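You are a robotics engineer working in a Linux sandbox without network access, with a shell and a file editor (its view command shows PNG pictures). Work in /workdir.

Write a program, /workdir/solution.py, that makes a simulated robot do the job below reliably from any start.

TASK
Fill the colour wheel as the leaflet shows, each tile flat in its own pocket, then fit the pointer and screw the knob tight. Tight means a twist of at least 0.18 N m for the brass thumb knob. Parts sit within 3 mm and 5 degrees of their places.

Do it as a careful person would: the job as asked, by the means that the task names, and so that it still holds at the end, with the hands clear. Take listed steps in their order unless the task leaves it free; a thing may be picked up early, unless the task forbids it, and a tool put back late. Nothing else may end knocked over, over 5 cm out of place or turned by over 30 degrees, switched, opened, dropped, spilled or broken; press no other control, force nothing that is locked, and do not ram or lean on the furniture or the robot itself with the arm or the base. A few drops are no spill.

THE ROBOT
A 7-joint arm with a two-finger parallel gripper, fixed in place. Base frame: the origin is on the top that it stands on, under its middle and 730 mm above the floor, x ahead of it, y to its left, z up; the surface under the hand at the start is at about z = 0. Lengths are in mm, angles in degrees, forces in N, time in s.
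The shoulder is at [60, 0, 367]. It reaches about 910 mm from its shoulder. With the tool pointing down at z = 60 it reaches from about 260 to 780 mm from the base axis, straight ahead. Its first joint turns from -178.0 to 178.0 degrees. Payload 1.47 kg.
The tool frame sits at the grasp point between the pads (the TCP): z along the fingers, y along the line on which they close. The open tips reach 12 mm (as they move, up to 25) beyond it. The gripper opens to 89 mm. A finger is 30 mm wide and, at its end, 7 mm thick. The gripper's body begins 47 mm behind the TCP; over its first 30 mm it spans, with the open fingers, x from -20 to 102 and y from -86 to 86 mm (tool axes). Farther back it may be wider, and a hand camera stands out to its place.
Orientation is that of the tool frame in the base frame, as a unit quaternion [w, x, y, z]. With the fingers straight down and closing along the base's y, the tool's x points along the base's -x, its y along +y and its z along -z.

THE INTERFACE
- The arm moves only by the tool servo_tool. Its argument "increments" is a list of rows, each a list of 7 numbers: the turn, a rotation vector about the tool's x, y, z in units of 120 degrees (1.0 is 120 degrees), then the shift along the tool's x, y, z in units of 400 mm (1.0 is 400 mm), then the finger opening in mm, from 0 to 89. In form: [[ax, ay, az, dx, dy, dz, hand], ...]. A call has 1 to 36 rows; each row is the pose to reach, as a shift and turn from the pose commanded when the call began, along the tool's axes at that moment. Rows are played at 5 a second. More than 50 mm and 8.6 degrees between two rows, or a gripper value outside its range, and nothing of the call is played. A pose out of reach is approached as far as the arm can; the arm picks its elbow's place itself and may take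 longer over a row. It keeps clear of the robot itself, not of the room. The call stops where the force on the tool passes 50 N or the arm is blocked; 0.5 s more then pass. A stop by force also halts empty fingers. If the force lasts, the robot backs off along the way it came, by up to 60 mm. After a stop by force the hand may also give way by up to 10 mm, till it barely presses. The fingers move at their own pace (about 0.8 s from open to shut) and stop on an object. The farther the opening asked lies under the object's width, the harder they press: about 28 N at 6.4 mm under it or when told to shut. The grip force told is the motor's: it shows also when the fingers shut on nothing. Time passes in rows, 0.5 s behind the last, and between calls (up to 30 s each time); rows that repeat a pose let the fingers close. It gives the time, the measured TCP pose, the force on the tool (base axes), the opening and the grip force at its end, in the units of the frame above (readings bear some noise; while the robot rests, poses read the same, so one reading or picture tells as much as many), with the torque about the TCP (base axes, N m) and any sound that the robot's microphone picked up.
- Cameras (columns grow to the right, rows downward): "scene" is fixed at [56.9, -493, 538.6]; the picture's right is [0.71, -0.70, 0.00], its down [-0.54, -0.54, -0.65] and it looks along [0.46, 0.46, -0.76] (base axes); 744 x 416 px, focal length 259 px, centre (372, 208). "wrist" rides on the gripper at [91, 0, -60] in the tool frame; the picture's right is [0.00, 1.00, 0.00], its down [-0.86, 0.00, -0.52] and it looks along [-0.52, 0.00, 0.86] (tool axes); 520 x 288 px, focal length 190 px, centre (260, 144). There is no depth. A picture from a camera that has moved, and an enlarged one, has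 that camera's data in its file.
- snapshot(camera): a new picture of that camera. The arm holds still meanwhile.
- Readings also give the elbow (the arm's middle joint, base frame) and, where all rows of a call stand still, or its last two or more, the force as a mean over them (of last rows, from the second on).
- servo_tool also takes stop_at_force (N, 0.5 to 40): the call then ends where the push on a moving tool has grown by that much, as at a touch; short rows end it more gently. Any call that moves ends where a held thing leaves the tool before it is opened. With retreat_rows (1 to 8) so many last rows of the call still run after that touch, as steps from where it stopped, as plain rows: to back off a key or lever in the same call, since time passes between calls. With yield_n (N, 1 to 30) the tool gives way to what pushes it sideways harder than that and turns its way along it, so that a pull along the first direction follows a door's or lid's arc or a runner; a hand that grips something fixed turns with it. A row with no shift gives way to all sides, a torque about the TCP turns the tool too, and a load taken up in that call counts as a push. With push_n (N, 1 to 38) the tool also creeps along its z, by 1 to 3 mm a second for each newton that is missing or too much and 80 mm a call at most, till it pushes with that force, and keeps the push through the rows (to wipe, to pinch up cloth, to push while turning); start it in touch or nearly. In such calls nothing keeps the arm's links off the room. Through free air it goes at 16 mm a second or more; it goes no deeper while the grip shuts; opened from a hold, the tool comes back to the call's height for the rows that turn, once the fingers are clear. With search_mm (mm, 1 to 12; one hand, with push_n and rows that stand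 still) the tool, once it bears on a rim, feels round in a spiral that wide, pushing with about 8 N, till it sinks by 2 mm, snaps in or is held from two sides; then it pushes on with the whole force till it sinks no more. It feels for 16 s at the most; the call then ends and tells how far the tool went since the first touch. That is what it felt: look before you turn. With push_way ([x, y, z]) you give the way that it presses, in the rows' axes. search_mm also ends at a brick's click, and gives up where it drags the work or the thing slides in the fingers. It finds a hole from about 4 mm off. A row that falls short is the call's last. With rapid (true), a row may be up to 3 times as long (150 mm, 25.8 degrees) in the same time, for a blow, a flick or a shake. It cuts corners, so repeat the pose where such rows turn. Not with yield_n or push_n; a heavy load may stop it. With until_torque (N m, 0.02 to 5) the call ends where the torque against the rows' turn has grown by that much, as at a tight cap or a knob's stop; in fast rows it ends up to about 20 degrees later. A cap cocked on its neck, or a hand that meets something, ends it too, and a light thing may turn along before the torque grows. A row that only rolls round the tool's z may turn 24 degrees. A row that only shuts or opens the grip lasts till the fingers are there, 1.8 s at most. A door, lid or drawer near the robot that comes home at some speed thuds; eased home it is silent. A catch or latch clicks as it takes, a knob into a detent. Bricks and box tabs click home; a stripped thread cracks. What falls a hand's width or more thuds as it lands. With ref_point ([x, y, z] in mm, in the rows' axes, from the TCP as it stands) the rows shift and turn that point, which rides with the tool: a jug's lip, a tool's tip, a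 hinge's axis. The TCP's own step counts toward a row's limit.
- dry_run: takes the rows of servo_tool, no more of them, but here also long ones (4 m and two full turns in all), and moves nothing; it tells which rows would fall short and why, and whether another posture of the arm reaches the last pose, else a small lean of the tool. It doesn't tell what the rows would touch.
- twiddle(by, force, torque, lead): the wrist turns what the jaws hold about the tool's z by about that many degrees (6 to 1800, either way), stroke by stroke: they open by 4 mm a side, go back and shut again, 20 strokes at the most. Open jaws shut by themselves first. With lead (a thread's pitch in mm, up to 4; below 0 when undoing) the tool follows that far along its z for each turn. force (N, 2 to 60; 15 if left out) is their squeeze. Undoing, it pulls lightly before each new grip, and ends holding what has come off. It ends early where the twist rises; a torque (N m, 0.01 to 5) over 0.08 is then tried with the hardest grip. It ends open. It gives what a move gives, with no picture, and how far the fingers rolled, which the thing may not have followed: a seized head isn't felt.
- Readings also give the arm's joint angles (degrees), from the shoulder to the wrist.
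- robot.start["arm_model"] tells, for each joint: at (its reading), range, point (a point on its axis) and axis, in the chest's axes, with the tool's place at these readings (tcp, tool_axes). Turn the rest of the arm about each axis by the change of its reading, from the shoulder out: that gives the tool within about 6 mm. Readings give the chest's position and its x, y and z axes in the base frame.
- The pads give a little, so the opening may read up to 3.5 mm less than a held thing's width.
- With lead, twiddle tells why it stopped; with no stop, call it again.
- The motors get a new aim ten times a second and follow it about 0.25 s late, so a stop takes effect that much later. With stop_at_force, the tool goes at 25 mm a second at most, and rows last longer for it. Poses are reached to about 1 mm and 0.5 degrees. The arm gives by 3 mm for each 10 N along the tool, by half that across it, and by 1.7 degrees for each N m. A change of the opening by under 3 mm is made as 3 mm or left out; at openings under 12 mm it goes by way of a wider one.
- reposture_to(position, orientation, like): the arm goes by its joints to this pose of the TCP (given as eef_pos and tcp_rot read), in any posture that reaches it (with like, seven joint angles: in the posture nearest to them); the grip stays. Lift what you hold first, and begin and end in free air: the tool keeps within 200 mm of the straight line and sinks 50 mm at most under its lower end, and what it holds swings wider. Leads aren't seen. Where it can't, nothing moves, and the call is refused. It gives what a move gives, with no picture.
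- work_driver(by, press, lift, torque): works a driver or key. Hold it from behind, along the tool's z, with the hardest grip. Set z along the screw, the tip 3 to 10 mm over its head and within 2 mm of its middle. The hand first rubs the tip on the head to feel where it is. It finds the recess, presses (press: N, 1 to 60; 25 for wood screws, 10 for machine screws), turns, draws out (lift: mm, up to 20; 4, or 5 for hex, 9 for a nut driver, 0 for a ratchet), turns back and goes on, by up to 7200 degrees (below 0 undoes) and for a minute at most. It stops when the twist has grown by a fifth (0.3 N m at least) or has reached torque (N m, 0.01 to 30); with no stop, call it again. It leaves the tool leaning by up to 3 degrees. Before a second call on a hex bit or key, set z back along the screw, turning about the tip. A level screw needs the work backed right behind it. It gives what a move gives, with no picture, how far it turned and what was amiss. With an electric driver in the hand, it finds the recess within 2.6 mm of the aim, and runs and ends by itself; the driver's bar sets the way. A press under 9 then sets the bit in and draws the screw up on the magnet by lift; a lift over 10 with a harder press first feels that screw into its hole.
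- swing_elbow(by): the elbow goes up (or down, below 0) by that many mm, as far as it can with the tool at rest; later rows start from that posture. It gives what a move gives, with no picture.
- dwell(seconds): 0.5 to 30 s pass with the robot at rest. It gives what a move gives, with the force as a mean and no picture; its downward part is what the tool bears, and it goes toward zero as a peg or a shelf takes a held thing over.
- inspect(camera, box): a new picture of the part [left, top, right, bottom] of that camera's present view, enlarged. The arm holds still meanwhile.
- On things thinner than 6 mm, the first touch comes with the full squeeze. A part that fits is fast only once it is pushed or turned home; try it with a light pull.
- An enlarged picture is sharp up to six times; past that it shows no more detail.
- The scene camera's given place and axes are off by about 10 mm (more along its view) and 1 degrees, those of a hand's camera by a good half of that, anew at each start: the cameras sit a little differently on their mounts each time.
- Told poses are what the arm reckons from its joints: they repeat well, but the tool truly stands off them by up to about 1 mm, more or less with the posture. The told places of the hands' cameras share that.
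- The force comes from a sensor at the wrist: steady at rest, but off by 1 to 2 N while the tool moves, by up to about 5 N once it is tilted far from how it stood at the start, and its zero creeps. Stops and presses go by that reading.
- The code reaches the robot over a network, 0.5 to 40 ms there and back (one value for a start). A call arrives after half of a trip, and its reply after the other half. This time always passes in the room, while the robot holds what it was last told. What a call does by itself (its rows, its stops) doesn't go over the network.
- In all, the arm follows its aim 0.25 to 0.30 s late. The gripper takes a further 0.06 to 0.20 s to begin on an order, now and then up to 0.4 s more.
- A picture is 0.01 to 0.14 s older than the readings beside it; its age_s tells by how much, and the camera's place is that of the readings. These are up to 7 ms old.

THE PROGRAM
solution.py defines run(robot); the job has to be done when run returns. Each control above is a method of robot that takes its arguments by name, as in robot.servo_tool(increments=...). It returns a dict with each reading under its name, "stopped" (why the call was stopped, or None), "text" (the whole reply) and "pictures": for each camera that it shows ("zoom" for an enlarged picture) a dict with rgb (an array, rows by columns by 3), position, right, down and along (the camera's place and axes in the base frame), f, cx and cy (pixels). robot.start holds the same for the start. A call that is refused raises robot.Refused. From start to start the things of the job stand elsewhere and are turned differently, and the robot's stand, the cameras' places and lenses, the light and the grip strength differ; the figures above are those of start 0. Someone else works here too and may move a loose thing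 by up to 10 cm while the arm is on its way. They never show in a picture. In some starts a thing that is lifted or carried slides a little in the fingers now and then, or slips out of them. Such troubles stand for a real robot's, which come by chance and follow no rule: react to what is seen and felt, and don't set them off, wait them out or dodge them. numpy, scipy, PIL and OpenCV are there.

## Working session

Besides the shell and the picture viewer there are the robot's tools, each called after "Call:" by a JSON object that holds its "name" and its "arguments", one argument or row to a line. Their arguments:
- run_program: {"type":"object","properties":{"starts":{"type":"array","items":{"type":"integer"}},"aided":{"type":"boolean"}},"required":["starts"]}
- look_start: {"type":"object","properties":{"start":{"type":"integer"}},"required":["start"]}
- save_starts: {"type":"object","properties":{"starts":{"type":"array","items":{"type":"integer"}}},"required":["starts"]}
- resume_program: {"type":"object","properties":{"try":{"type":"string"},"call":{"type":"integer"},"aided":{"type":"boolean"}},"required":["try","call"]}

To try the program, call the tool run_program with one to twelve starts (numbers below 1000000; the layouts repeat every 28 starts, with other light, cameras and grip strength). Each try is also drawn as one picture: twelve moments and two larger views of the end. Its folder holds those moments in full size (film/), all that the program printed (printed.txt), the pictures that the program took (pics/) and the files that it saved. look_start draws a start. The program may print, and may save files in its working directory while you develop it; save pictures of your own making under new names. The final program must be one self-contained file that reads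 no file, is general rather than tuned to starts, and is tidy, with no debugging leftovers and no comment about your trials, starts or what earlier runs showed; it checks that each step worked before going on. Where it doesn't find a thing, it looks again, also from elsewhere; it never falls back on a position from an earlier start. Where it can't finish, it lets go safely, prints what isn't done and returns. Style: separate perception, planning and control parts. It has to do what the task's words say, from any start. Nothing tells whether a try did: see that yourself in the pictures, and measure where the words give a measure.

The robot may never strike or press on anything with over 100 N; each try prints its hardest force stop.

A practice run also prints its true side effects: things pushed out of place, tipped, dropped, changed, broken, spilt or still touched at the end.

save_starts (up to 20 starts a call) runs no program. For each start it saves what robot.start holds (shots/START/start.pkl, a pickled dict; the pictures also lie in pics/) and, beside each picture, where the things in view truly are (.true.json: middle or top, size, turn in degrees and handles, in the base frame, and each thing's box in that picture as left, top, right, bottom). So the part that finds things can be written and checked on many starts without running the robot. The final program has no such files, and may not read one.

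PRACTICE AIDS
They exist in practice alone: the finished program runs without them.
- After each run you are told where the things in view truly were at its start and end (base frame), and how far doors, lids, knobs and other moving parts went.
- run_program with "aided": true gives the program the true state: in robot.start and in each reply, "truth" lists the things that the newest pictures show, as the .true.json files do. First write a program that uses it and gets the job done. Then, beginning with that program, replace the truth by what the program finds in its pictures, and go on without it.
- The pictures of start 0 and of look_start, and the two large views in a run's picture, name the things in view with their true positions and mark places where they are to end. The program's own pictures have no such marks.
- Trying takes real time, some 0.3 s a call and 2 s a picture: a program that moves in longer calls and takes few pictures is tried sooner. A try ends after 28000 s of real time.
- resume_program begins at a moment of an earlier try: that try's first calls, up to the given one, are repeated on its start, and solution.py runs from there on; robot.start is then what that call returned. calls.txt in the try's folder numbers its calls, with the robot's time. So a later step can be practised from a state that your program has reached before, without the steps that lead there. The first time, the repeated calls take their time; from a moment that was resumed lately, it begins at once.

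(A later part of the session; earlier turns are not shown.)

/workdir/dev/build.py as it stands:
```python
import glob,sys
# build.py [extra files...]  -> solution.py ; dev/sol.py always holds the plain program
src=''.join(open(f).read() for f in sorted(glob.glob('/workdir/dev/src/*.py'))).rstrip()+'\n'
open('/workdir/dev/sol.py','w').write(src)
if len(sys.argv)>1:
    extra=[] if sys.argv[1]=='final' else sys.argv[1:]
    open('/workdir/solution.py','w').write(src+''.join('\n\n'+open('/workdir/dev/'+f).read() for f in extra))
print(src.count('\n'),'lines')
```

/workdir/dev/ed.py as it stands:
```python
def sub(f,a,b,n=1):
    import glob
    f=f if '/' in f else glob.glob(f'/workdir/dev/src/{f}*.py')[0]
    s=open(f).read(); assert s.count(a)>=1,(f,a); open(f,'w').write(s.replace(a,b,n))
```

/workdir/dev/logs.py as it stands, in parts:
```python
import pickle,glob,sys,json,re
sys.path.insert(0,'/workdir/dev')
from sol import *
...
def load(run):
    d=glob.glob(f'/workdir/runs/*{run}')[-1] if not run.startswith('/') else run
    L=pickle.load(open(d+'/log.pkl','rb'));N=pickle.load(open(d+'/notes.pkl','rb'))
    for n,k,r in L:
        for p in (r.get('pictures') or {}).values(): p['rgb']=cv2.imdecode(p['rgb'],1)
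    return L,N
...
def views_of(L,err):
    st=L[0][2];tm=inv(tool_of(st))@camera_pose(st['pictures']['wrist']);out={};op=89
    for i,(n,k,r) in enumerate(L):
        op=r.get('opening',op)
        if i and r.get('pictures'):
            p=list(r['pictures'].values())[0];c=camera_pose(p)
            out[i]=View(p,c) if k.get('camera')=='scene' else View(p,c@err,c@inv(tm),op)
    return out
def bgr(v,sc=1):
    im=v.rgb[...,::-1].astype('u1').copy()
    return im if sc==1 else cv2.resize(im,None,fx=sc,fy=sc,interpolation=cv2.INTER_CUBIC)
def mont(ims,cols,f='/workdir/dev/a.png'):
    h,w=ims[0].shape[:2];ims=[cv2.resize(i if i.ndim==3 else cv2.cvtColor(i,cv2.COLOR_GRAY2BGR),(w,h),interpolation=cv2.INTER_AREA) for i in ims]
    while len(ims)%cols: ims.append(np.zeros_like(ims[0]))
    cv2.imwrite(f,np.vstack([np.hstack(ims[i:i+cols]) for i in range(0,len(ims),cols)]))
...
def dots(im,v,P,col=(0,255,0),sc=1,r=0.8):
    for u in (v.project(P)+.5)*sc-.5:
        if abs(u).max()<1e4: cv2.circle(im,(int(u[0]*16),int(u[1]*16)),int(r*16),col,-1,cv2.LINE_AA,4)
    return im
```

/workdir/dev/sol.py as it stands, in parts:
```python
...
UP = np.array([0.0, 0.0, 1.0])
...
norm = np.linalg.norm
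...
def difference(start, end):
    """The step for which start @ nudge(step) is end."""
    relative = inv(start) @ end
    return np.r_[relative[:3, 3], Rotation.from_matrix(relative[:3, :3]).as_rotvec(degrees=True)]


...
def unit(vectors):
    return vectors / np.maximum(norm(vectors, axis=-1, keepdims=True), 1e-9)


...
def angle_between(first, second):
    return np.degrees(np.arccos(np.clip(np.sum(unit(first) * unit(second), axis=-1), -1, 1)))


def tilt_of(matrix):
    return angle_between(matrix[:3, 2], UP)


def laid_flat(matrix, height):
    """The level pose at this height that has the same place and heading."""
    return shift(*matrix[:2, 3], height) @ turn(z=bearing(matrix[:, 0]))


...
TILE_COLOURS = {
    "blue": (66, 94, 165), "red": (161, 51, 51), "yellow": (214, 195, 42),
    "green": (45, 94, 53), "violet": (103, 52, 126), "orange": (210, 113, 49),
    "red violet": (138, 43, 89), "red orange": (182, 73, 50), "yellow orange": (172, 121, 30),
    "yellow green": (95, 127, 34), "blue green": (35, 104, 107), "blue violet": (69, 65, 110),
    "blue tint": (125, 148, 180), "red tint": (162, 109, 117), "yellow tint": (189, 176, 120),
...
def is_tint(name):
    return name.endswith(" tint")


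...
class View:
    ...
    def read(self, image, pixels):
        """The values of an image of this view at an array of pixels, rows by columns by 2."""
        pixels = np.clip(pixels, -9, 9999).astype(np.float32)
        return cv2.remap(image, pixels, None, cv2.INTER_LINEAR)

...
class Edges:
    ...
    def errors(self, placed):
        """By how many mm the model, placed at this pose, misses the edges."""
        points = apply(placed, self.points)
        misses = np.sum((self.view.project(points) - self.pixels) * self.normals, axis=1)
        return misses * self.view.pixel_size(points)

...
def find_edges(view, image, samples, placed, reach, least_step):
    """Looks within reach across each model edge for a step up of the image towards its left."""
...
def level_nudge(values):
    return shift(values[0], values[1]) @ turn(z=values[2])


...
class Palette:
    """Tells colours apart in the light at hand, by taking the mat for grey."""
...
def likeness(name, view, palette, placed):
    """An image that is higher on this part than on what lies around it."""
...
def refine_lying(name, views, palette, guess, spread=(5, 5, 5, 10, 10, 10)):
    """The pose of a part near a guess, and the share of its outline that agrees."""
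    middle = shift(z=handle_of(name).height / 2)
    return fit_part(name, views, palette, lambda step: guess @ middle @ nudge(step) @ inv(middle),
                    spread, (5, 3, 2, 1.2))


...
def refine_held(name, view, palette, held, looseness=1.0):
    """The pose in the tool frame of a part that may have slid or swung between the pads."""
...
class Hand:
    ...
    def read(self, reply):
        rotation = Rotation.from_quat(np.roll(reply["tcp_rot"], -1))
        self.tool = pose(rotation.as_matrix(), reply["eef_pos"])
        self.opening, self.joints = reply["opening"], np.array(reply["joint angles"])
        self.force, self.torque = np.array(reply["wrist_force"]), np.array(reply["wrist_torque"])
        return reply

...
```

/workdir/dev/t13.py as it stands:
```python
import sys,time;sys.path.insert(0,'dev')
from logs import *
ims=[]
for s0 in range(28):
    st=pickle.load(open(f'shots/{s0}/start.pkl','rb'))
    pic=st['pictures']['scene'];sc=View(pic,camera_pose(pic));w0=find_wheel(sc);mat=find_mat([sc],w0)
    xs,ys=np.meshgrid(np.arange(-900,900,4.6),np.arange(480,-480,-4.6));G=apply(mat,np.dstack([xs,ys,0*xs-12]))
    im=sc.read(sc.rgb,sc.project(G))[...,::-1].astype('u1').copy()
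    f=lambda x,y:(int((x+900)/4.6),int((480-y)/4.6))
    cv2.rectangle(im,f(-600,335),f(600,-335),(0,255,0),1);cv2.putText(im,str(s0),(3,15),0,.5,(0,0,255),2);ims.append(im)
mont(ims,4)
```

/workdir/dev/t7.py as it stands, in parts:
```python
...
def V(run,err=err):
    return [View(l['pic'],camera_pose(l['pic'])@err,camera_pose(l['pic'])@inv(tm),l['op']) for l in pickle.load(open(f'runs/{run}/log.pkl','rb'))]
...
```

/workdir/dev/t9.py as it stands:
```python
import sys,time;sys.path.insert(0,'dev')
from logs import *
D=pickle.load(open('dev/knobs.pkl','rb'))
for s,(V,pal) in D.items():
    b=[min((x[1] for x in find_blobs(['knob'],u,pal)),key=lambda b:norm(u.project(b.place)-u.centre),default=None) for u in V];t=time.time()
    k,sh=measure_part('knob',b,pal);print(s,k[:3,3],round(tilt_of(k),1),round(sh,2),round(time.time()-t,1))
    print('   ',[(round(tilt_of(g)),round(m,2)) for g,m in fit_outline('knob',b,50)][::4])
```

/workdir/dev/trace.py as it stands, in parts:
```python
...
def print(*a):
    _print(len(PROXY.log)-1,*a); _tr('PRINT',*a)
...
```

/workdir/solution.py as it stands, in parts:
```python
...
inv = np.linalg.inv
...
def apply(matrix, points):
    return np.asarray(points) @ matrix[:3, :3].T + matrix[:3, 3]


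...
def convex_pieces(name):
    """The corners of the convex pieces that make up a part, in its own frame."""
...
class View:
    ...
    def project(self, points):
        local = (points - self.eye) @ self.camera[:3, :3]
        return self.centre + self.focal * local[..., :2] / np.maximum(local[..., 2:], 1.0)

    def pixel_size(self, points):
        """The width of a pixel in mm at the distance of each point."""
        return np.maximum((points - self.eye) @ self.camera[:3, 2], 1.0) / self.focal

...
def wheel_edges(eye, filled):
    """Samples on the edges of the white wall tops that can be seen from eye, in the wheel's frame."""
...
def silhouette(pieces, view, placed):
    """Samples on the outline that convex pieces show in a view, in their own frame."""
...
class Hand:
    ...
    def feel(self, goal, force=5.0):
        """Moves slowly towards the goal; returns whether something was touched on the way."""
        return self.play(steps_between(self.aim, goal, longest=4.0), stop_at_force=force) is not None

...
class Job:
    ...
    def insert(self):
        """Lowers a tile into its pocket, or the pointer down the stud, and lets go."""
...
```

View /workdir/runs/015_start3/film.png

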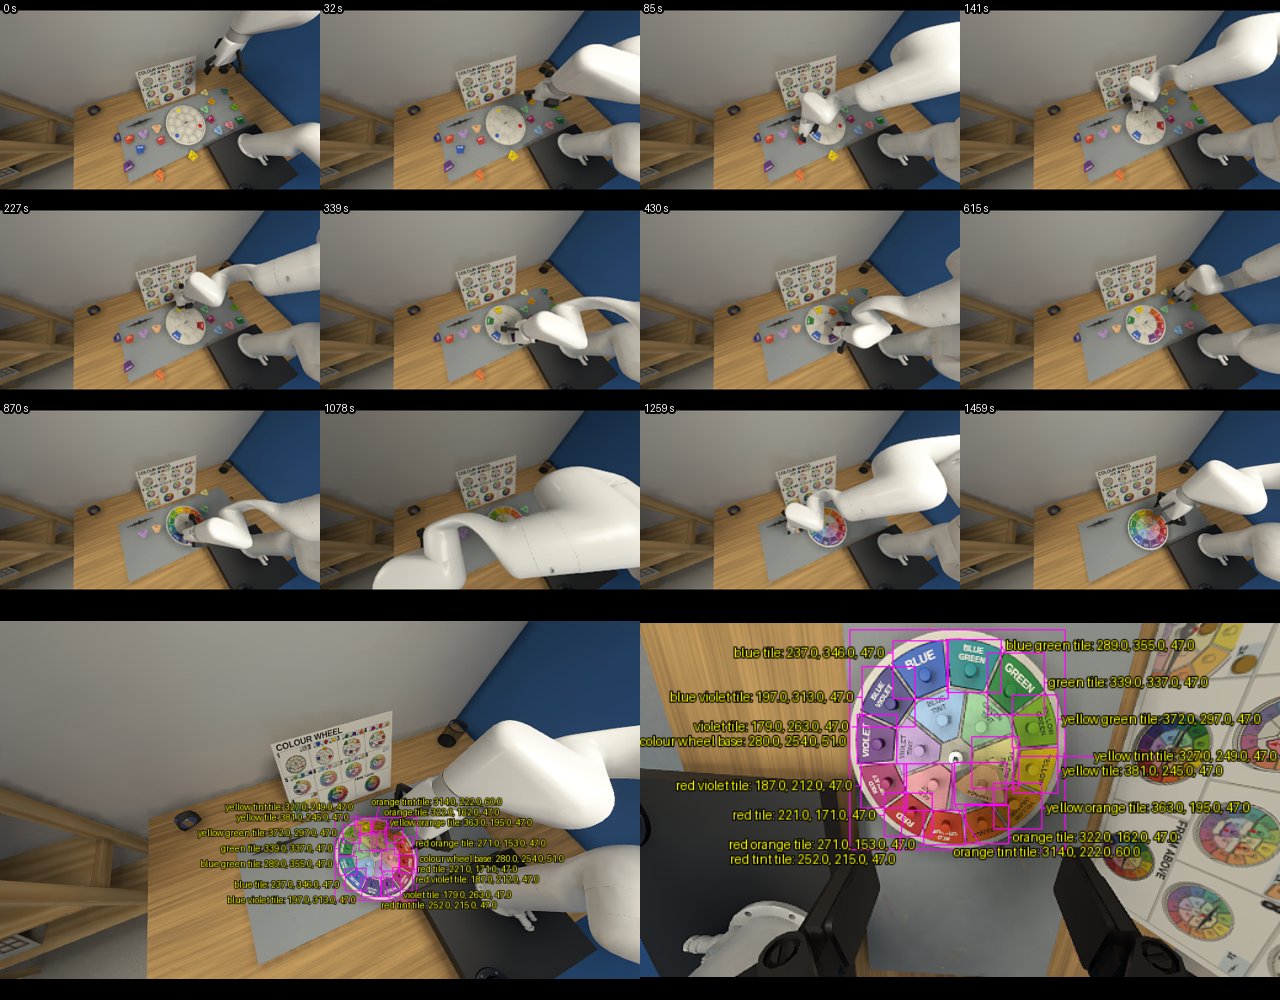

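```bash
cd /workdir && ls -l --time-style=full-iso runs/015_start3 runs/015_start0 runs/015_start15 solution.py dev/trace.py dev/t13.py dev/t9.py dev/t7.py| cut -c30-; cat > dev/t14.py <<'E'
import sys,time;sys.path.insert(0,'dev')
from logs import *
L,N=load(sys.argv[1]);err=[n for n in N if n['kind']=='mount'][-1]['mount_error'];V=views_of(L,err)
ims=[]
for c in map(int,sys.argv[2:]):
    v=V[c];ns=[n for n in N if n['call']==c];p=[n for n in ns if 'name' in n][-1];sc=4
    im=bgr(v,sc);dots(im,v,apply(p['pose'],silhouette(convex_pieces(p['name']),v,p['pose'])[0]),(0,255,0),sc,1.2)
    for w in [n for n in ns if n['kind']=='wheel'][-1:]:
        dots(im,v,apply(w['pose'],wheel_edges(apply(inv(w['pose']),v.eye),w['fitted'])[0]),(0,0,255),sc,1.5)
    ce=(v.project(apply(p['pose'],(5,0,6)))+.5)*sc;k=4*70/v.pixel_size(p['pose'][:3,3])
    ims.append(cv2.resize(cv2.getRectSubPix(im,(int(k*1.2),int(k)),tuple(map(float,ce))),(516,430)))
mont(ims,3)
E
python dev/t14.py 015_start3 28 32 35 49 53 56 225 229 232; python - <<'E'
import sys;sys.path.insert(0,'/workdir/dev')
from logs import *
L,N=load('015_start3')
for i in (37,38,39,40,79,80,81,143,144,366,377,380): print(i,L[i][0],L[i][2].get('stopped'),'|',L[i][2].get('text','')[:330].replace('\n',' / '))
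print([(i,r['stopped']) for i,(n,k,r) in enumerate(L) if r.get('stopped') and 'stop_at_force' not in k])
E
```

```text
0 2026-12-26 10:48:47.876586912 +0000 dev/t13.py
2 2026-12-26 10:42:00.617171159 +0000 dev/t7.py
0 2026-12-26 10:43:38.708600797 +0000 dev/t9.py
3 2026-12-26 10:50:58.304581055 +0000 dev/trace.py
7 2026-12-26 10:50:58.338709246 +0000 solution.py



44 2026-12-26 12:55:17.842564044 +0000 pics
86 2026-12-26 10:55:10.824569715 +0000 printed.txt
27 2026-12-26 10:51:18.448580150 +0000 solution.py
28 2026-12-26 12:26:33.700323485 +0000 trace.txt



96 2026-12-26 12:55:31.068245461 +0000 pics
89 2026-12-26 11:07:49.556535641 +0000 printed.txt
27 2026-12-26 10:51:18.099821401 +0000 solution.py
74 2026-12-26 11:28:36.564479639 +0000 trace.txt



6722 1970-01-01 00:00:00.000000000 +0000 calls.txt
4096 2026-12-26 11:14:11.559148831 +0000 film
7657 1970-01-01 00:00:00.000000000 +0000 film.png
4405 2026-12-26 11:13:37.680520007 +0000 log.pkl
3280 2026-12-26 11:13:37.684520007 +0000 notes.pkl
0480 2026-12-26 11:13:37.512716647 +0000 pics
1514 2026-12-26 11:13:37.684520007 +0000 printed.txt
4027 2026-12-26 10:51:18.095116635 +0000 solution.py
9033 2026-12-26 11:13:37.684520007 +0000 trace.txt
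37 servo_tool stopped in row 3: the force on the tool changed by as much as was asked; the commanded pose now lies on the row's line, as far along as the tool got | time_s: 66.7 / eef_pos: [261.8, 338.3, 75.2] / tcp_rot: [-0.001, 0.666, 0.746, 0.001] / wrist_force: [-0.2, 0.5, 0.1] / wrist_torque: [-0.08, -0.02, 0.0] / opening: 13.7 / grasp_force: 28.0 / joint angles: [27.5, 21.9, 26.9, 143.0, -29.7, 19.6, -15.6] / elbow: [183.9, 92.0, 621.0] / joints allow a turn about the tool's z of: [250.0, -190.0] / chest
38 servo_tool stopped in row 3: it sank and bears again, or is held from two sides; the commanded pose is now the measured one | time_s: 74.5 / eef_pos: [264.9, 337.3, 67.8] / tcp_rot: [0.002, 0.672, 0.74, 0.001] / wrist_force: [-0.3, 0.1, 0.7] / mean force: [-1.24, -1.77, 7.6] / wrist_torque: [-0.04, -0.02, 0.0] / opening: 13.7 / grasp_force: 28.1 / joint angles: [29.1, 23.2, 24.7, 142.4, -31.4, 18.8, -13.4] / elbow: [189.1, 97.0, 617.1] / joints allow a turn about the tool
39 servo_tool None | time_s: 76.1 / eef_pos: [264.9, 337.3, 67.8] / tcp_rot: [0.002, 0.672, 0.74, 0.001] / wrist_force: [-0.2, 0.5, 0.3] / mean force: [-0.22, 0.26, 0.43] / wrist_torque: [-0.05, -0.03, -0.01] / opening: 25.2 / grasp_force: 0.1 / joint angles: [29.1, 23.2, 24.7, 142.4, -31.4, 18.8, -13.4] / elbow: [189.1, 97.0, 617.1] / joints allow a turn about the too
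40 servo_tool None | time_s: 77.0 / eef_pos: [264.8, 337.2, 89.1] / tcp_rot: [0.002, 0.672, 0.74, 0.001] / wrist_force: [0.0, 0.5, 0.0] / wrist_torque: [-0.07, 0.01, -0.01] / opening: 25.2 / grasp_force: 0.0 / joint angles: [25.6, 19.2, 29.3, 143.4, -26.4, 21.7, -17.1] / elbow: [175.1, 83.0, 629.0] / joints allow a turn about the tool's z of: [250.0, -180.0] / chest po
79 servo_tool None | time_s: 160.4 / eef_pos: [405.7, 253.7, 70.7] / tcp_rot: [0.054, 0.905, 0.407, -0.115] / wrist_force: [-4.9, 0.0, 7.8] / mean force: [-0.72, -0.29, 7.75] / wrist_torque: [-0.02, -0.04, -0.17] / opening: 13.7 / grasp_force: 27.8 / joint angles: [41.6, 29.4, -4.2, 123.3, -1.2, 41.7, -9.7] / elbow: [203.9, 122.8, 596.9] / joints allow a turn about the
80 servo_tool None | time_s: 162.2 / eef_pos: [405.5, 253.8, 70.8] / tcp_rot: [0.053, 0.904, 0.408, -0.115] / wrist_force: [-0.3, 0.5, -0.2] / mean force: [-0.27, 0.31, -0.03] / wrist_torque: [-0.06, -0.06, 0.01] / opening: 25.2 / grasp_force: 0.1 / joint angles: [41.6, 29.4, -4.1, 123.3, -1.2, 41.7, -9.7] / elbow: [203.9, 122.8, 596.9] / joints allow a turn about the 
81 servo_tool None | time_s: 163.2 / eef_pos: [411.5, 256.3, 88.2] / tcp_rot: [0.054, 0.907, 0.401, -0.119] / wrist_force: [-0.4, 0.5, -0.3] / wrist_torque: [-0.07, -0.06, 0.01] / opening: 25.2 / grasp_force: 0.1 / joint angles: [41.5, 27.9, -4.3, 121.6, -1.2, 45.3, -9.3] / elbow: [200.1, 118.1, 602.0] / joints allow a turn about the tool's z of: [220.0, -200.0] / ches
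143 servo_tool None | time_s: 301.9 / eef_pos: [361.4, 340.1, 75.0] / tcp_rot: [0.016, 0.982, 0.144, -0.122] / wrist_force: [0.0, 1.2, 6.3] / mean force: [-1.01, -0.76, 7.75] / wrist_torque: [0.14, -0.14, 0.02] / opening: 13.7 / grasp_force: 28.1 / joint angles: [19.2, 34.6, 26.8, 119.2, -12.4, 42.7, 36.9] / elbow: [246.1, 90.0, 582.0] / joints allow a turn about the to
144 servo_tool None | time_s: 302.8 / eef_pos: [358.8, 337.5, 86.2] / tcp_rot: [0.023, 0.98, 0.15, -0.126] / wrist_force: [-0.6, 0.4, -0.5] / wrist_torque: [-0.06, -0.09, 0.0] / opening: 13.7 / grasp_force: 28.3 / joint angles: [19.0, 32.9, 27.4, 119.4, -11.8, 44.9, 36.2] / elbow: [239.9, 87.0, 588.1] / joints allow a turn about the tool's z of: [190.0, -240.0] / chest 
366 reposture_to None | 
377 servo_tool None | time_s: 758.5 / eef_pos: [245.9, 519.6, 173.0] / tcp_rot: [-0.162, 0.783, 0.552, 0.237] / wrist_force: [-0.8, -1.0, -1.2] / wrist_torque: [0.09, -0.06, -0.04] / opening: 13.7 / grasp_force: 28.1 / joint angles: [-93.0, -22.8, 173.5, 124.5, 90.2, -4.2, -80.0] / elbow: [74.1, 161.0, 617.1] / out of reach, approached as far as the arm can: row 6 (ro
380 servo_tool None | time_s: 765.9 / eef_pos: [246.7, 502.8, 179.1] / tcp_rot: [-0.166, 0.786, 0.546, 0.237] / wrist_force: [0.0, 1.1, 0.3] / wrist_torque: [-0.11, 0.03, -0.07] / opening: 13.7 / grasp_force: 28.2 / joint angles: [-92.7, -20.0, 172.5, 126.7, 96.2, -3.7, -85.8] / elbow: [74.0, 148.0, 625.0] / out of reach, approached as far as the arm can: row 6 (row 6
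[(38, 'stopped in row 3: it sank and bears again, or is held from two sides; the commanded pose is now the measured one'), (59, 'stopped in row 3: the force on the tool passed its limit at 50 N (the readings are from after the stop); the commanded pose is now the measured one'), (153, 'stopped in row 3: it sank and bears again, or is held from two sides; the commanded pose is now the measured one'), (174, 'stopped in row 3: it sank and bears again, or is held from two sides; the commanded pose is now the measured one'), (215, 'stopped in row 3: it sank and bears again, or is held from two sides; the commanded pose is now the measured one'), (360, 'stopped in row 3: it sank and bears again, or is held from two sides; the commanded pose is now the measured one'), (592, 'stopped in row 3: it sank and bears again, or is held from two sides; the commanded pose is now the measured one'), (612, 'stopped in row 3: it sank and bears again, or is held from two sides; the commanded pose is now the measured one'), (633, 'stopped in row 3: it sank and bears again, or is held from two sides; the commanded pose is now the measured one'), (662, 'stopped in row 3: it sank and bears again, or is held from two sides; the commanded pose is now the measured one'), (700, 'stopped in row 4: the held thing left the tool; the commanded pose is now the measured one')]
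```

```bash
cd /workdir && for s in 0 15; do ls runs/015_start$s/pics | wc -l; ls runs/015_start$s/pics | tail -2; wc -l runs/015_start$s/trace.txt; grep PRINT runs/015_start$s/trace.txt | head -20 | cut -c1-150; grep measure runs/015_start$s/trace.txt | tail -2;  tail -3 runs/015_start$s/trace.txt | cut -c1-150; done; df -h /workdir | tail -1; du -sh runs
```

```text
4924
998_zoom.json
998_zoom.png
69 runs/015_start0/trace.txt
62 t121 PRINT setback: a move ended early: fell short
125 t243 PRINT setback: the yellow does not sit right
90 t176 measure red 2 [503.85 131.26  11.5 ] yaw -43.73 tilt 1.82 0.91
109 t207 measure yellow 2 [486.03 234.58  12.32] yaw -147.57 tilt 1.19 0.94
3243 t3983  straighten [ -29.2   -6.8   -2.   160.3   11.    36.8 -109.5]
3860 t4776  straighten [ -29.6   -6.9   -1.6  160.5   11.1   36.9 -109.4]
4477 t5569  straighten [ -25.1   -7.    -6.4  160.7   10.2   36.5 -109. ]
5802
999_wrist.json
999_wrist.png
366 runs/015_start15/trace.txt
54 t108 PRINT setback: a move ended early: fell short
75 t151 PRINT setback: a move ended early: fell short
96 t195 PRINT setback: a move ended early: fell short
117 t240 PRINT setback: a move ended early: fell short
178 t360 PRINT setback: a move ended early: fell short
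199 t403 PRINT setback: a move ended early: fell short
220 t446 PRINT setback: a move ended early: fell short
339 t648 PRINT setback: a move ended early: fell short
426 t784 PRINT setback: a move ended early: fell short
503 t931 PRINT setback: a move ended early: fell short
642 t1132 PRINT setback: the pointer did not show from the side
604 t1081 measure violet tint 2 [606.01 194.26  13.64] yaw -149.65 tilt 0.70 0.81
623 t1106 measure orange tint 2 [626.73 123.85  13.55] yaw -21.25 tilt 2.12 0.82
638 t1126  seated orange tint [-0.    0.27  1.02 -1.94  0.12  0.5 ] 0.89
642 t1132 PRINT setback: the pointer did not show from the side
1935 t2420  straighten [ 9.3 29.8  0.3 93.9 -0.1 44.5  0. ]
/dev/vda        252G  3.0G   79G   4% /
1.5G	runs
```

View /workdir/dev/a.png

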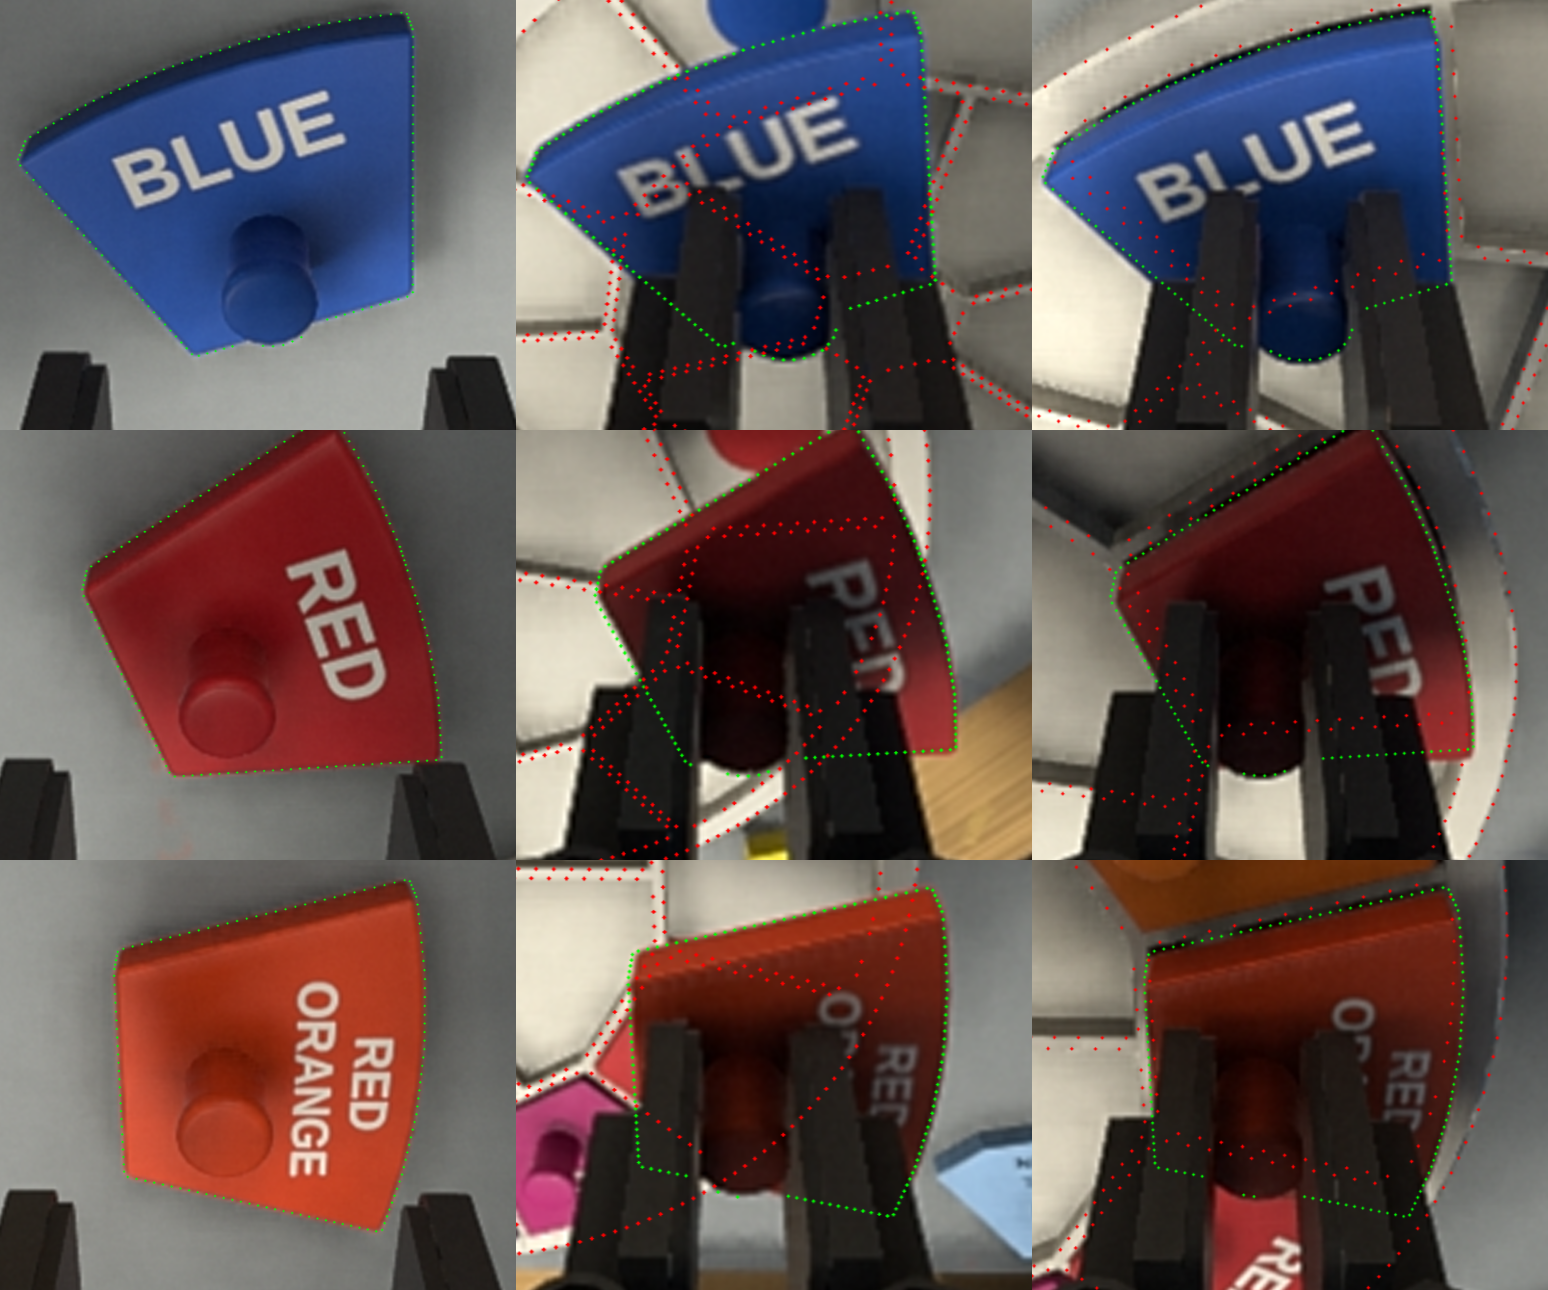

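```bash
cd /workdir && rm -rf /tmp/keep && mkdir /tmp/keep && for s in 0 15; do ls runs/015_start$s/pics | sort -n | awk -F_ '$1>660' | sed "s#^#runs/015_start$s/pics/#" | xargs rm -f; done; python - <<'E'
import sys;sys.path.insert(0,'dev')
from ed import sub
sub('30','''def chroma(rgb):
    """Two opponent colour values, red-green and yellow-blue, that shade hardly changes."""
    opponent = rgb @ np.array([[0.707, -0.707, 0.0], [0.408, 0.408, -0.816]], np.float32).T
    return opponent / (rgb.max(axis=-1, keepdims=True) + 8)
''','''def opponents(rgb):
    """Two colour values, red-green and yellow-blue, that are zero on all greys."""
    return rgb @ np.array([[0.707, -0.707, 0.0], [0.408, 0.408, -0.816]], np.float32).T


def chroma(rgb):
    """The opponent values in a scale that shade hardly changes."""
    return opponents(rgb) / (rgb.max(axis=-1, keepdims=True) + 8)
''')
sub('30','''    def agreement(''','''    def centred(self, image):
        """These edges, each moved to the middle of its step in an image that blurs evenly."""
        if not len(self.pixels):
            return self
        offsets = np.arange(-3.0, 3.1, 0.5)
        lines = self.pixels[:, None] + self.normals[:, None] * offsets[:, None]
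        profiles = self.view.read(cv2.GaussianBlur(image, (0, 0), 0.5), lines)
        profiles -= profiles[:, :1]
        step = profiles[:, -1:]
        inside = np.sum(profiles * step, axis=2) / (np.sum(step ** 2, axis=2) + 1e-3)
        moves = offsets[-1] + 0.25 - 0.5 * np.clip(inside, 0, 1).sum(axis=1)
        return replace(self, pixels=self.pixels + self.normals * np.clip(moves, -2, 2)[:, None])

    def agreement(''')
sub('00','import dataclass','import dataclass, replace')
sub('36','''    pieces = pieces or convex_pieces(name)
''','''    paints = [view.rgb if name == "pointer" else opponents(view.rgb * palette.gains) for view in views]
    pieces = pieces or convex_pieces(name)
''')
sub('36','''at, reach, 0.08)
                for view, image, at in zip(views, images, poses)]''','''at, reach, 0.08).centred(paint)
                for view, image, paint, at in zip(views, images, paints, poses)]''')
E
python dev/build.py; cat >> dev/logs.py <<'E'
def full(run):
    L,N=load(run);err=[n for n in N if n['kind']=='mount'][-1]['mount_error'];V=views_of(L,err);s=[n for n in N if n['kind']=='site'][-1]
    pal=Palette.__new__(Palette);pal.mat=s['mat'];pal.gains=s['gains'];return L,N,V,pal
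E
cat > dev/t15.py <<'E'
import sys,time;sys.path.insert(0,'dev')
from logs import *
L,N,V,pal=full(sys.argv[1]);prev=None;out=[];seen=set()
def tf(h0,h,n): 
    p=(0,0,0);return np.r_[apply(h,p)-apply(h0,p),difference(h0,h)[5]]
for i,n in enumerate(N):
    if n['kind']=='pre' and n['name'] not in seen:
        seen.add(n['name']);H=[m for m in N[i+1:i+8] if m['kind']=='held'];calls=sorted({m['call'] for m in H})[:2]
        if len(calls)<2: continue
        h0=H[0]['guess'];p,s=refine_lying(n['name'],[V[n['call']]],pal,n['guess'],(3,3,.3,.3,.3,4));hp=h0@inv(n['pose'])@p
        R=[refine_held(n['name'],V[c],pal,hp) for c in calls];R4=[refine_held(n['name'],V[c],pal,hp,4) for c in calls]
        print(f"{n['name']:14s} pre",tf(h0,hp,n)[:2],round(s,2),*[f"{tf(hp,h,n)} {s:.2f}" for h,s in R],'|',*[f"{tf(hp,h,n)[2]:.1f} {s:.2f}" for h,s in R4])
E
python dev/t15.py 015_start3
```

```text
1707 lines
blue           pre [-0.07  0.  ] 0.98 [-1.7   0.43 -0.06  3.65] 0.97 [-0.98  0.19 -0.16  3.25] 0.91 | -0.8 0.94 -1.5 0.95
red            pre [ 0.03 -0.05] 1.0 [-2.23  0.39  0.02  0.3 ] 0.83 [-1.52  0.26  0.05 -0.08] 0.94 | 0.5 0.93 0.2 1.00
yellow         pre [0.01 0.1 ] 0.92 [-1.36 -0.15 -0.06  0.13] 0.97 [-0.9  -0.15 -0.06  0.04] 0.88 | -0.4 0.97 -0.8 0.91
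green          pre [0.05 0.04] 0.78 [-0.9  -0.55  0.13  0.49] 0.87 [-0.43 -0.78  0.06  0.75] 0.76 | 1.4 0.94 1.1 0.90
violet         pre [0.11 0.03] 0.73 [-0.95  0.19  0.11 -2.77] 0.74 [-0.31  0.22  0.12 -2.6 ] 0.68 | 2.4 0.94 2.3 0.99
orange         pre [-0.45  0.08] 1.0 [-0.82  0.06 -0.01  0.41] 0.99 [-0.   -0.01 -0.01 -0.1 ] 0.86 | 0.0 1.00 -0.2 0.85
red violet     pre [-0.11  0.06] 0.95 [-0.89 -0.05  0.12 -0.38] 0.88 [-0.73 -0.   -0.05 -0.04] 0.91 | 0.9 0.90 -0.5 0.87
red orange     pre [-0.04 -0.03] 0.99 [-1.38  0.27  0.03 -0.18] 0.93 [-0.87  0.44 -0.05  0.07] 0.91 | 0.4 0.94 -1.0 0.93
yellow orange  pre [-0.08 -0.07] 1.0 [-1.37  0.29  0.06 -0.14] 0.88 [-0.9   0.42  0.03  0.05] 0.92 | 0.4 0.94 -0.1 0.96
yellow green   pre [-0.12 -0.05] 1.0 [-0.97  0.11  0.08  0.04] 0.92 [-0.38  0.08  0.03 -0.1 ] 0.94 | 1.6 0.95 0.0 0.95
blue green     pre [ 0.   -0.03] 0.98 [-1.63  0.17  0.05 -0.12] 0.88 [-1.16  0.05  0.05 -0.2 ] 0.95 | 1.2 0.99 0.5 0.95
blue violet    pre [-0.03  0.27] 0.89 [-0.47 -0.05  0.04  0.17] 0.94 [-0.   -0.18  0.06 -0.02] 0.97 | 0.5 0.97 0.7 0.99
blue tint      pre [-0.46  0.19] 0.94 [-0.29  0.08  0.06 -0.3 ] 0.98 [ 0.3   0.04 -0.03 -0.27] 0.96 | 0.2 1.00 -0.3 0.95
red tint       pre [-0.06 -0.49] 0.98 [-2.25 -0.16  0.03  0.38] 0.87 [-1.66 -0.22  0.08 -0.26] 0.88 | 1.1 0.96 3.5 0.59
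yellow tint    pre [-0.19 -0.03] 0.98 [-3.22 -0.02  0.01  1.79] 0.63 [ 0.78  0.57 -0.06  2.06] 0.77 | 0.0 0.96 -3.0 0.79
green tint     pre [-0.05 -0.16] 0.74 [-0.73 -0.66  0.12  3.62] 0.69 [-0.63 -0.62  0.17  1.15] 0.64 | 2.5 0.77 2.0 0.79
violet tint    pre [-0.19  0.04] 0.99 [-0.44 -0.02  0.04  0.29] 0.95 [-0.   -0.03 -0.09 -0.03] 0.81 | -0.1 0.74 -0.3 0.84
orange tint    pre [-0.35 -0.01] 0.99 [-2.53 -0.48 -0.09 -2.82] 0.69 [-1.87 -0.2  -0.08 -2.2 ] 0.71 | -6.0 0.88 -4.3 0.74
```

```bash
cd /workdir && cat > dev/t16.py <<'E'
import sys,time;sys.path.insert(0,'dev')
from logs import *
from scipy.optimize import least_squares
L,N,V,pal=full(sys.argv[1]);seen=set();rows=[];PG=[]
for i,n in enumerate(N):
    if n['kind']=='pre' and n['name'] not in seen:
        nm=n['name'];seen.add(nm)
        if tilt_of(n['guess'])>1: continue
        calls=[c for c in V if c<=n['call']][-3:];vs=[V[c] for c in calls]
        p,s=refine_lying(nm,vs,pal,n['guess']);print(nm,p[:3,3],round(tilt_of(p),1),round(s,2),end=' | ')
        for v in vs:
            q,s=refine_lying(nm,[v],pal,p,(3,3,.01,.01,.01,3));print(np.r_[v.tool[:3,:3].T@(q-p)[:3,3]][:2],round(angle_between(v.eye-p[:3,3],UP)),end=' ')
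            im=likeness(nm,v,pal,q);S=silhouette(convex_pieces(nm),v,q);E=find_edges(v,im,S,q,1.5,.08).centred(opponents(v.rgb*pal.gains));e=E.errors(q)
            W=apply(q,E.points);ray=unit(W-v.eye)
            n3=unit(np.cross(ray,np.cross(E.normals[:,:1]*v.camera[:3,0]+E.normals[:,1:]*v.camera[:3,1],ray)))
            rows+=list(np.c_[E.points[:,2],-n3[:,2],e,v.pixel_size(W),np.full(len(e),is_tint(nm))])
        print()
R=np.array(rows);R=R[R[:,0]<9]
for t in (0,1):
  for lo in np.arange(-.8,.8,.2):
    m=(R[:,1]>lo)&(R[:,1]<lo+.2)&(R[:,4]==t)
    if m.sum()>10: print(t,round(lo+.1,1),m.sum(),np.percentile(R[m,2],[25,50,75]))
E
python dev/t16.py 015_start3
```

```text
blue [265.39 592.09  12.04] 0.4 0.99 | [-0.01  0.03] 11 [0.02 0.03] 35 [-0.03  0.01] 31 
red [264.42 449.47  12.16] 0.4 0.97 | [ 0.11 -0.18] 8 [ 0.05 -0.06] 38 [-0.15  0.25] 31 
green [ 180.98 -128.85   12.49] 1.0 0.9 | [-0.11 -0.13] 21 [-0.09 -0.19] 36 [-0.52 -0.23] 43 
violet [221.36 682.05  12.84] 1.0 0.9 | [0.26 0.2 ] 7 [-0.24  0.1 ] 36 [0.07 0.05] 31 
orange [110.11 519.02   0.46] 0.5 0.97 | [-0.   -0.12] 7 [-0.01  0.01] 42 [-0.16 -0.07] 31 
red violet [263.72  60.53  12.66] 0.9 0.88 | [-0.    0.01] 17 [ 0.26 -0.02] 36 [-0.18  0.08] 44 
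red orange [348.58 639.56  12.07] 0.6 0.98 | [0.12 0.33] 5 [-0.06  0.04] 35 [-0.15 -0.05] 31 
yellow orange [383.68 -30.31  12.85] 1.8 0.87 | [ 0.03 -0.14] 10 [-0.02  0.12] 38 [-0.74  0.29] 31 
yellow green [ 276.92 -165.67   12.84] 0.3 0.94 | [-0.29  0.05] 13 [0.05 0.24] 45 [-0.17 -0.04] 31 
blue tint [181.23  60.24  13.26] 1.0 1.0 | [0.02 0.15] 26 [0.07 0.07] 38 [0.08 0.01] 56 
red tint [180.77 -34.6   13.26] 1.2 0.96 | [0.24 0.01] 25 [-0.14  0.09] 46 [-0.02 -0.04] 56 
yellow tint [474.98 -24.4   13.37] 0.5 0.92 | [-0.15  0.02] 17 [0.1  0.03] 32 [-0.12 -0.04] 31 
violet tint [348.34 544.89  13.29] 0.8 0.99 | [-0.07  0.02] 8 [ 0.26 -0.12] 36 [-0.17  0.13] 31 
orange tint [348.73 450.37  13.25] 0.6 0.99 | [0.02 0.02] 9 [ 0.27 -0.23] 35 [-0.21  0.16] 31 
0 -0.5 283 [-0.08 -0.01  0.05]
0 -0.3 369 [-0.09 -0.03  0.04]
0 -0.1 602 [-0.41 -0.17 -0.04]
0 0.1 878 [-0.19 -0.07  0.04]
0 0.3 580 [-0.21 -0.07  0.  ]
0 0.5 355 [-0.25 -0.1  -0.03]
0 0.7 407 [-0.13 -0.04  0.05]
1 -0.7 88 [0.02 0.06 0.11]
1 -0.5 76 [-0.01  0.03  0.18]
1 -0.3 333 [-0.03  0.03  0.09]
1 -0.1 225 [-0.32 -0.01  0.13]
1 0.1 450 [0.02 0.09 0.16]
1 0.3 285 [-0.09  0.05  0.15]
1 0.5 268 [-0.02  0.07  0.14]
1 0.7 283 [-0.02  0.06  0.16]
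```

```bash
cd /workdir && cat > dev/t17.py <<'E'
import sys,time;sys.path.insert(0,'dev')
from logs import *
import sol
from scipy.optimize import least_squares
L,N,V,pal=full(sys.argv[1]);seen=set();ims=[]
for i,n in enumerate(N):
    if n['kind']=='pre' and n['name'] not in seen:
        nm=n['name'];seen.add(nm)
        if tilt_of(n['guess'])>1 or nm not in TILE_COLOURS: continue
        calls=[c for c in V if c<=n['call']][-3:];vs=[V[c] for c in calls]
        p,s=refine_lying(nm,vs,pal,n['guess']);p=laid_flat(p,p[2,3]);ES=[]
        for v in vs:
            S=silhouette(convex_pieces(nm),v,p);k=S[0][:,2]<8;S=(S[0][k],S[1][k])
            E=find_edges(v,likeness(nm,v,pal,p),S,p,1.5,.08).centred(opponents(v.rgb*pal.gains))
            D=np.array([S[1][norm(S[0]-q,axis=1).argmin()] for q in E.points]);out=unit(np.cross(D,UP));out*=np.sign(np.sum(out*(E.points-(4,0,0)),1))[:,None];ES.append((E,out))
        def res(x):
            r=[]
            for E,out in ES:
                f=(E.points[:,2:]-.3)/7.4;P=E.points+out*x[3]+UP*(x[4]*(1-f)+x[5]*f);r.append(replace(E,points=P).errors(p@level_nudge(x)))
            return np.concatenate(r)
        x=least_squares(res,np.zeros(6),loss='cauchy',f_scale=.15).x
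        print(f'{nm:14s} grow {x[3]:.2f} bottom {p[2,3]+.3+x[4]:.2f} top {p[2,3]+7.7+x[5]:.2f} rms {np.median(abs(res(x))):.2f}')
        if nm in('green','yellow orange','blue tint','violet tint','red tint','yellow tint'):
            v=vs[2];sc=4;im=bgr(v,sc);dots(im,v,apply(p,silhouette(convex_pieces(nm),v,p)[0]),(0,255,0),sc,1.5);ce=(v.project(apply(p,(5,0,6)))+.5)*sc;k=4*75/v.pixel_size(p[:3,3])
            ims.append(cv2.resize(cv2.getRectSubPix(im,(int(k*1.1),int(k)),tuple(map(float,ce))),(516,470)))
mont(ims,3)
E
python dev/t17.py 015_start3
```

```text
blue           grow 0.03 bottom 12.47 top 19.76 rms 0.07
red            grow 0.04 bottom 12.86 top 19.74 rms 0.09
green          grow -0.53 bottom 12.21 top 21.38 rms 0.14
violet         grow -0.25 bottom 12.90 top 20.64 rms 0.11
orange         grow 0.05 bottom 1.43 top 8.02 rms 0.10
red violet     grow -0.14 bottom 13.03 top 20.51 rms 0.12
red orange     grow -0.21 bottom 12.10 top 20.38 rms 0.07
yellow orange  grow -0.14 bottom 14.09 top 20.49 rms 0.11
yellow green   grow -0.22 bottom 12.61 top 20.95 rms 0.11
blue tint      grow 0.07 bottom 12.96 top 20.95 rms 0.06
red tint       grow 0.14 bottom 13.01 top 20.88 rms 0.10
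yellow tint    grow -0.08 bottom 13.00 top 21.25 rms 0.09
violet tint    grow 0.14 bottom 13.53 top 20.54 rms 0.11
orange tint    grow 0.25 bottom 13.20 top 20.37 rms 0.10
```

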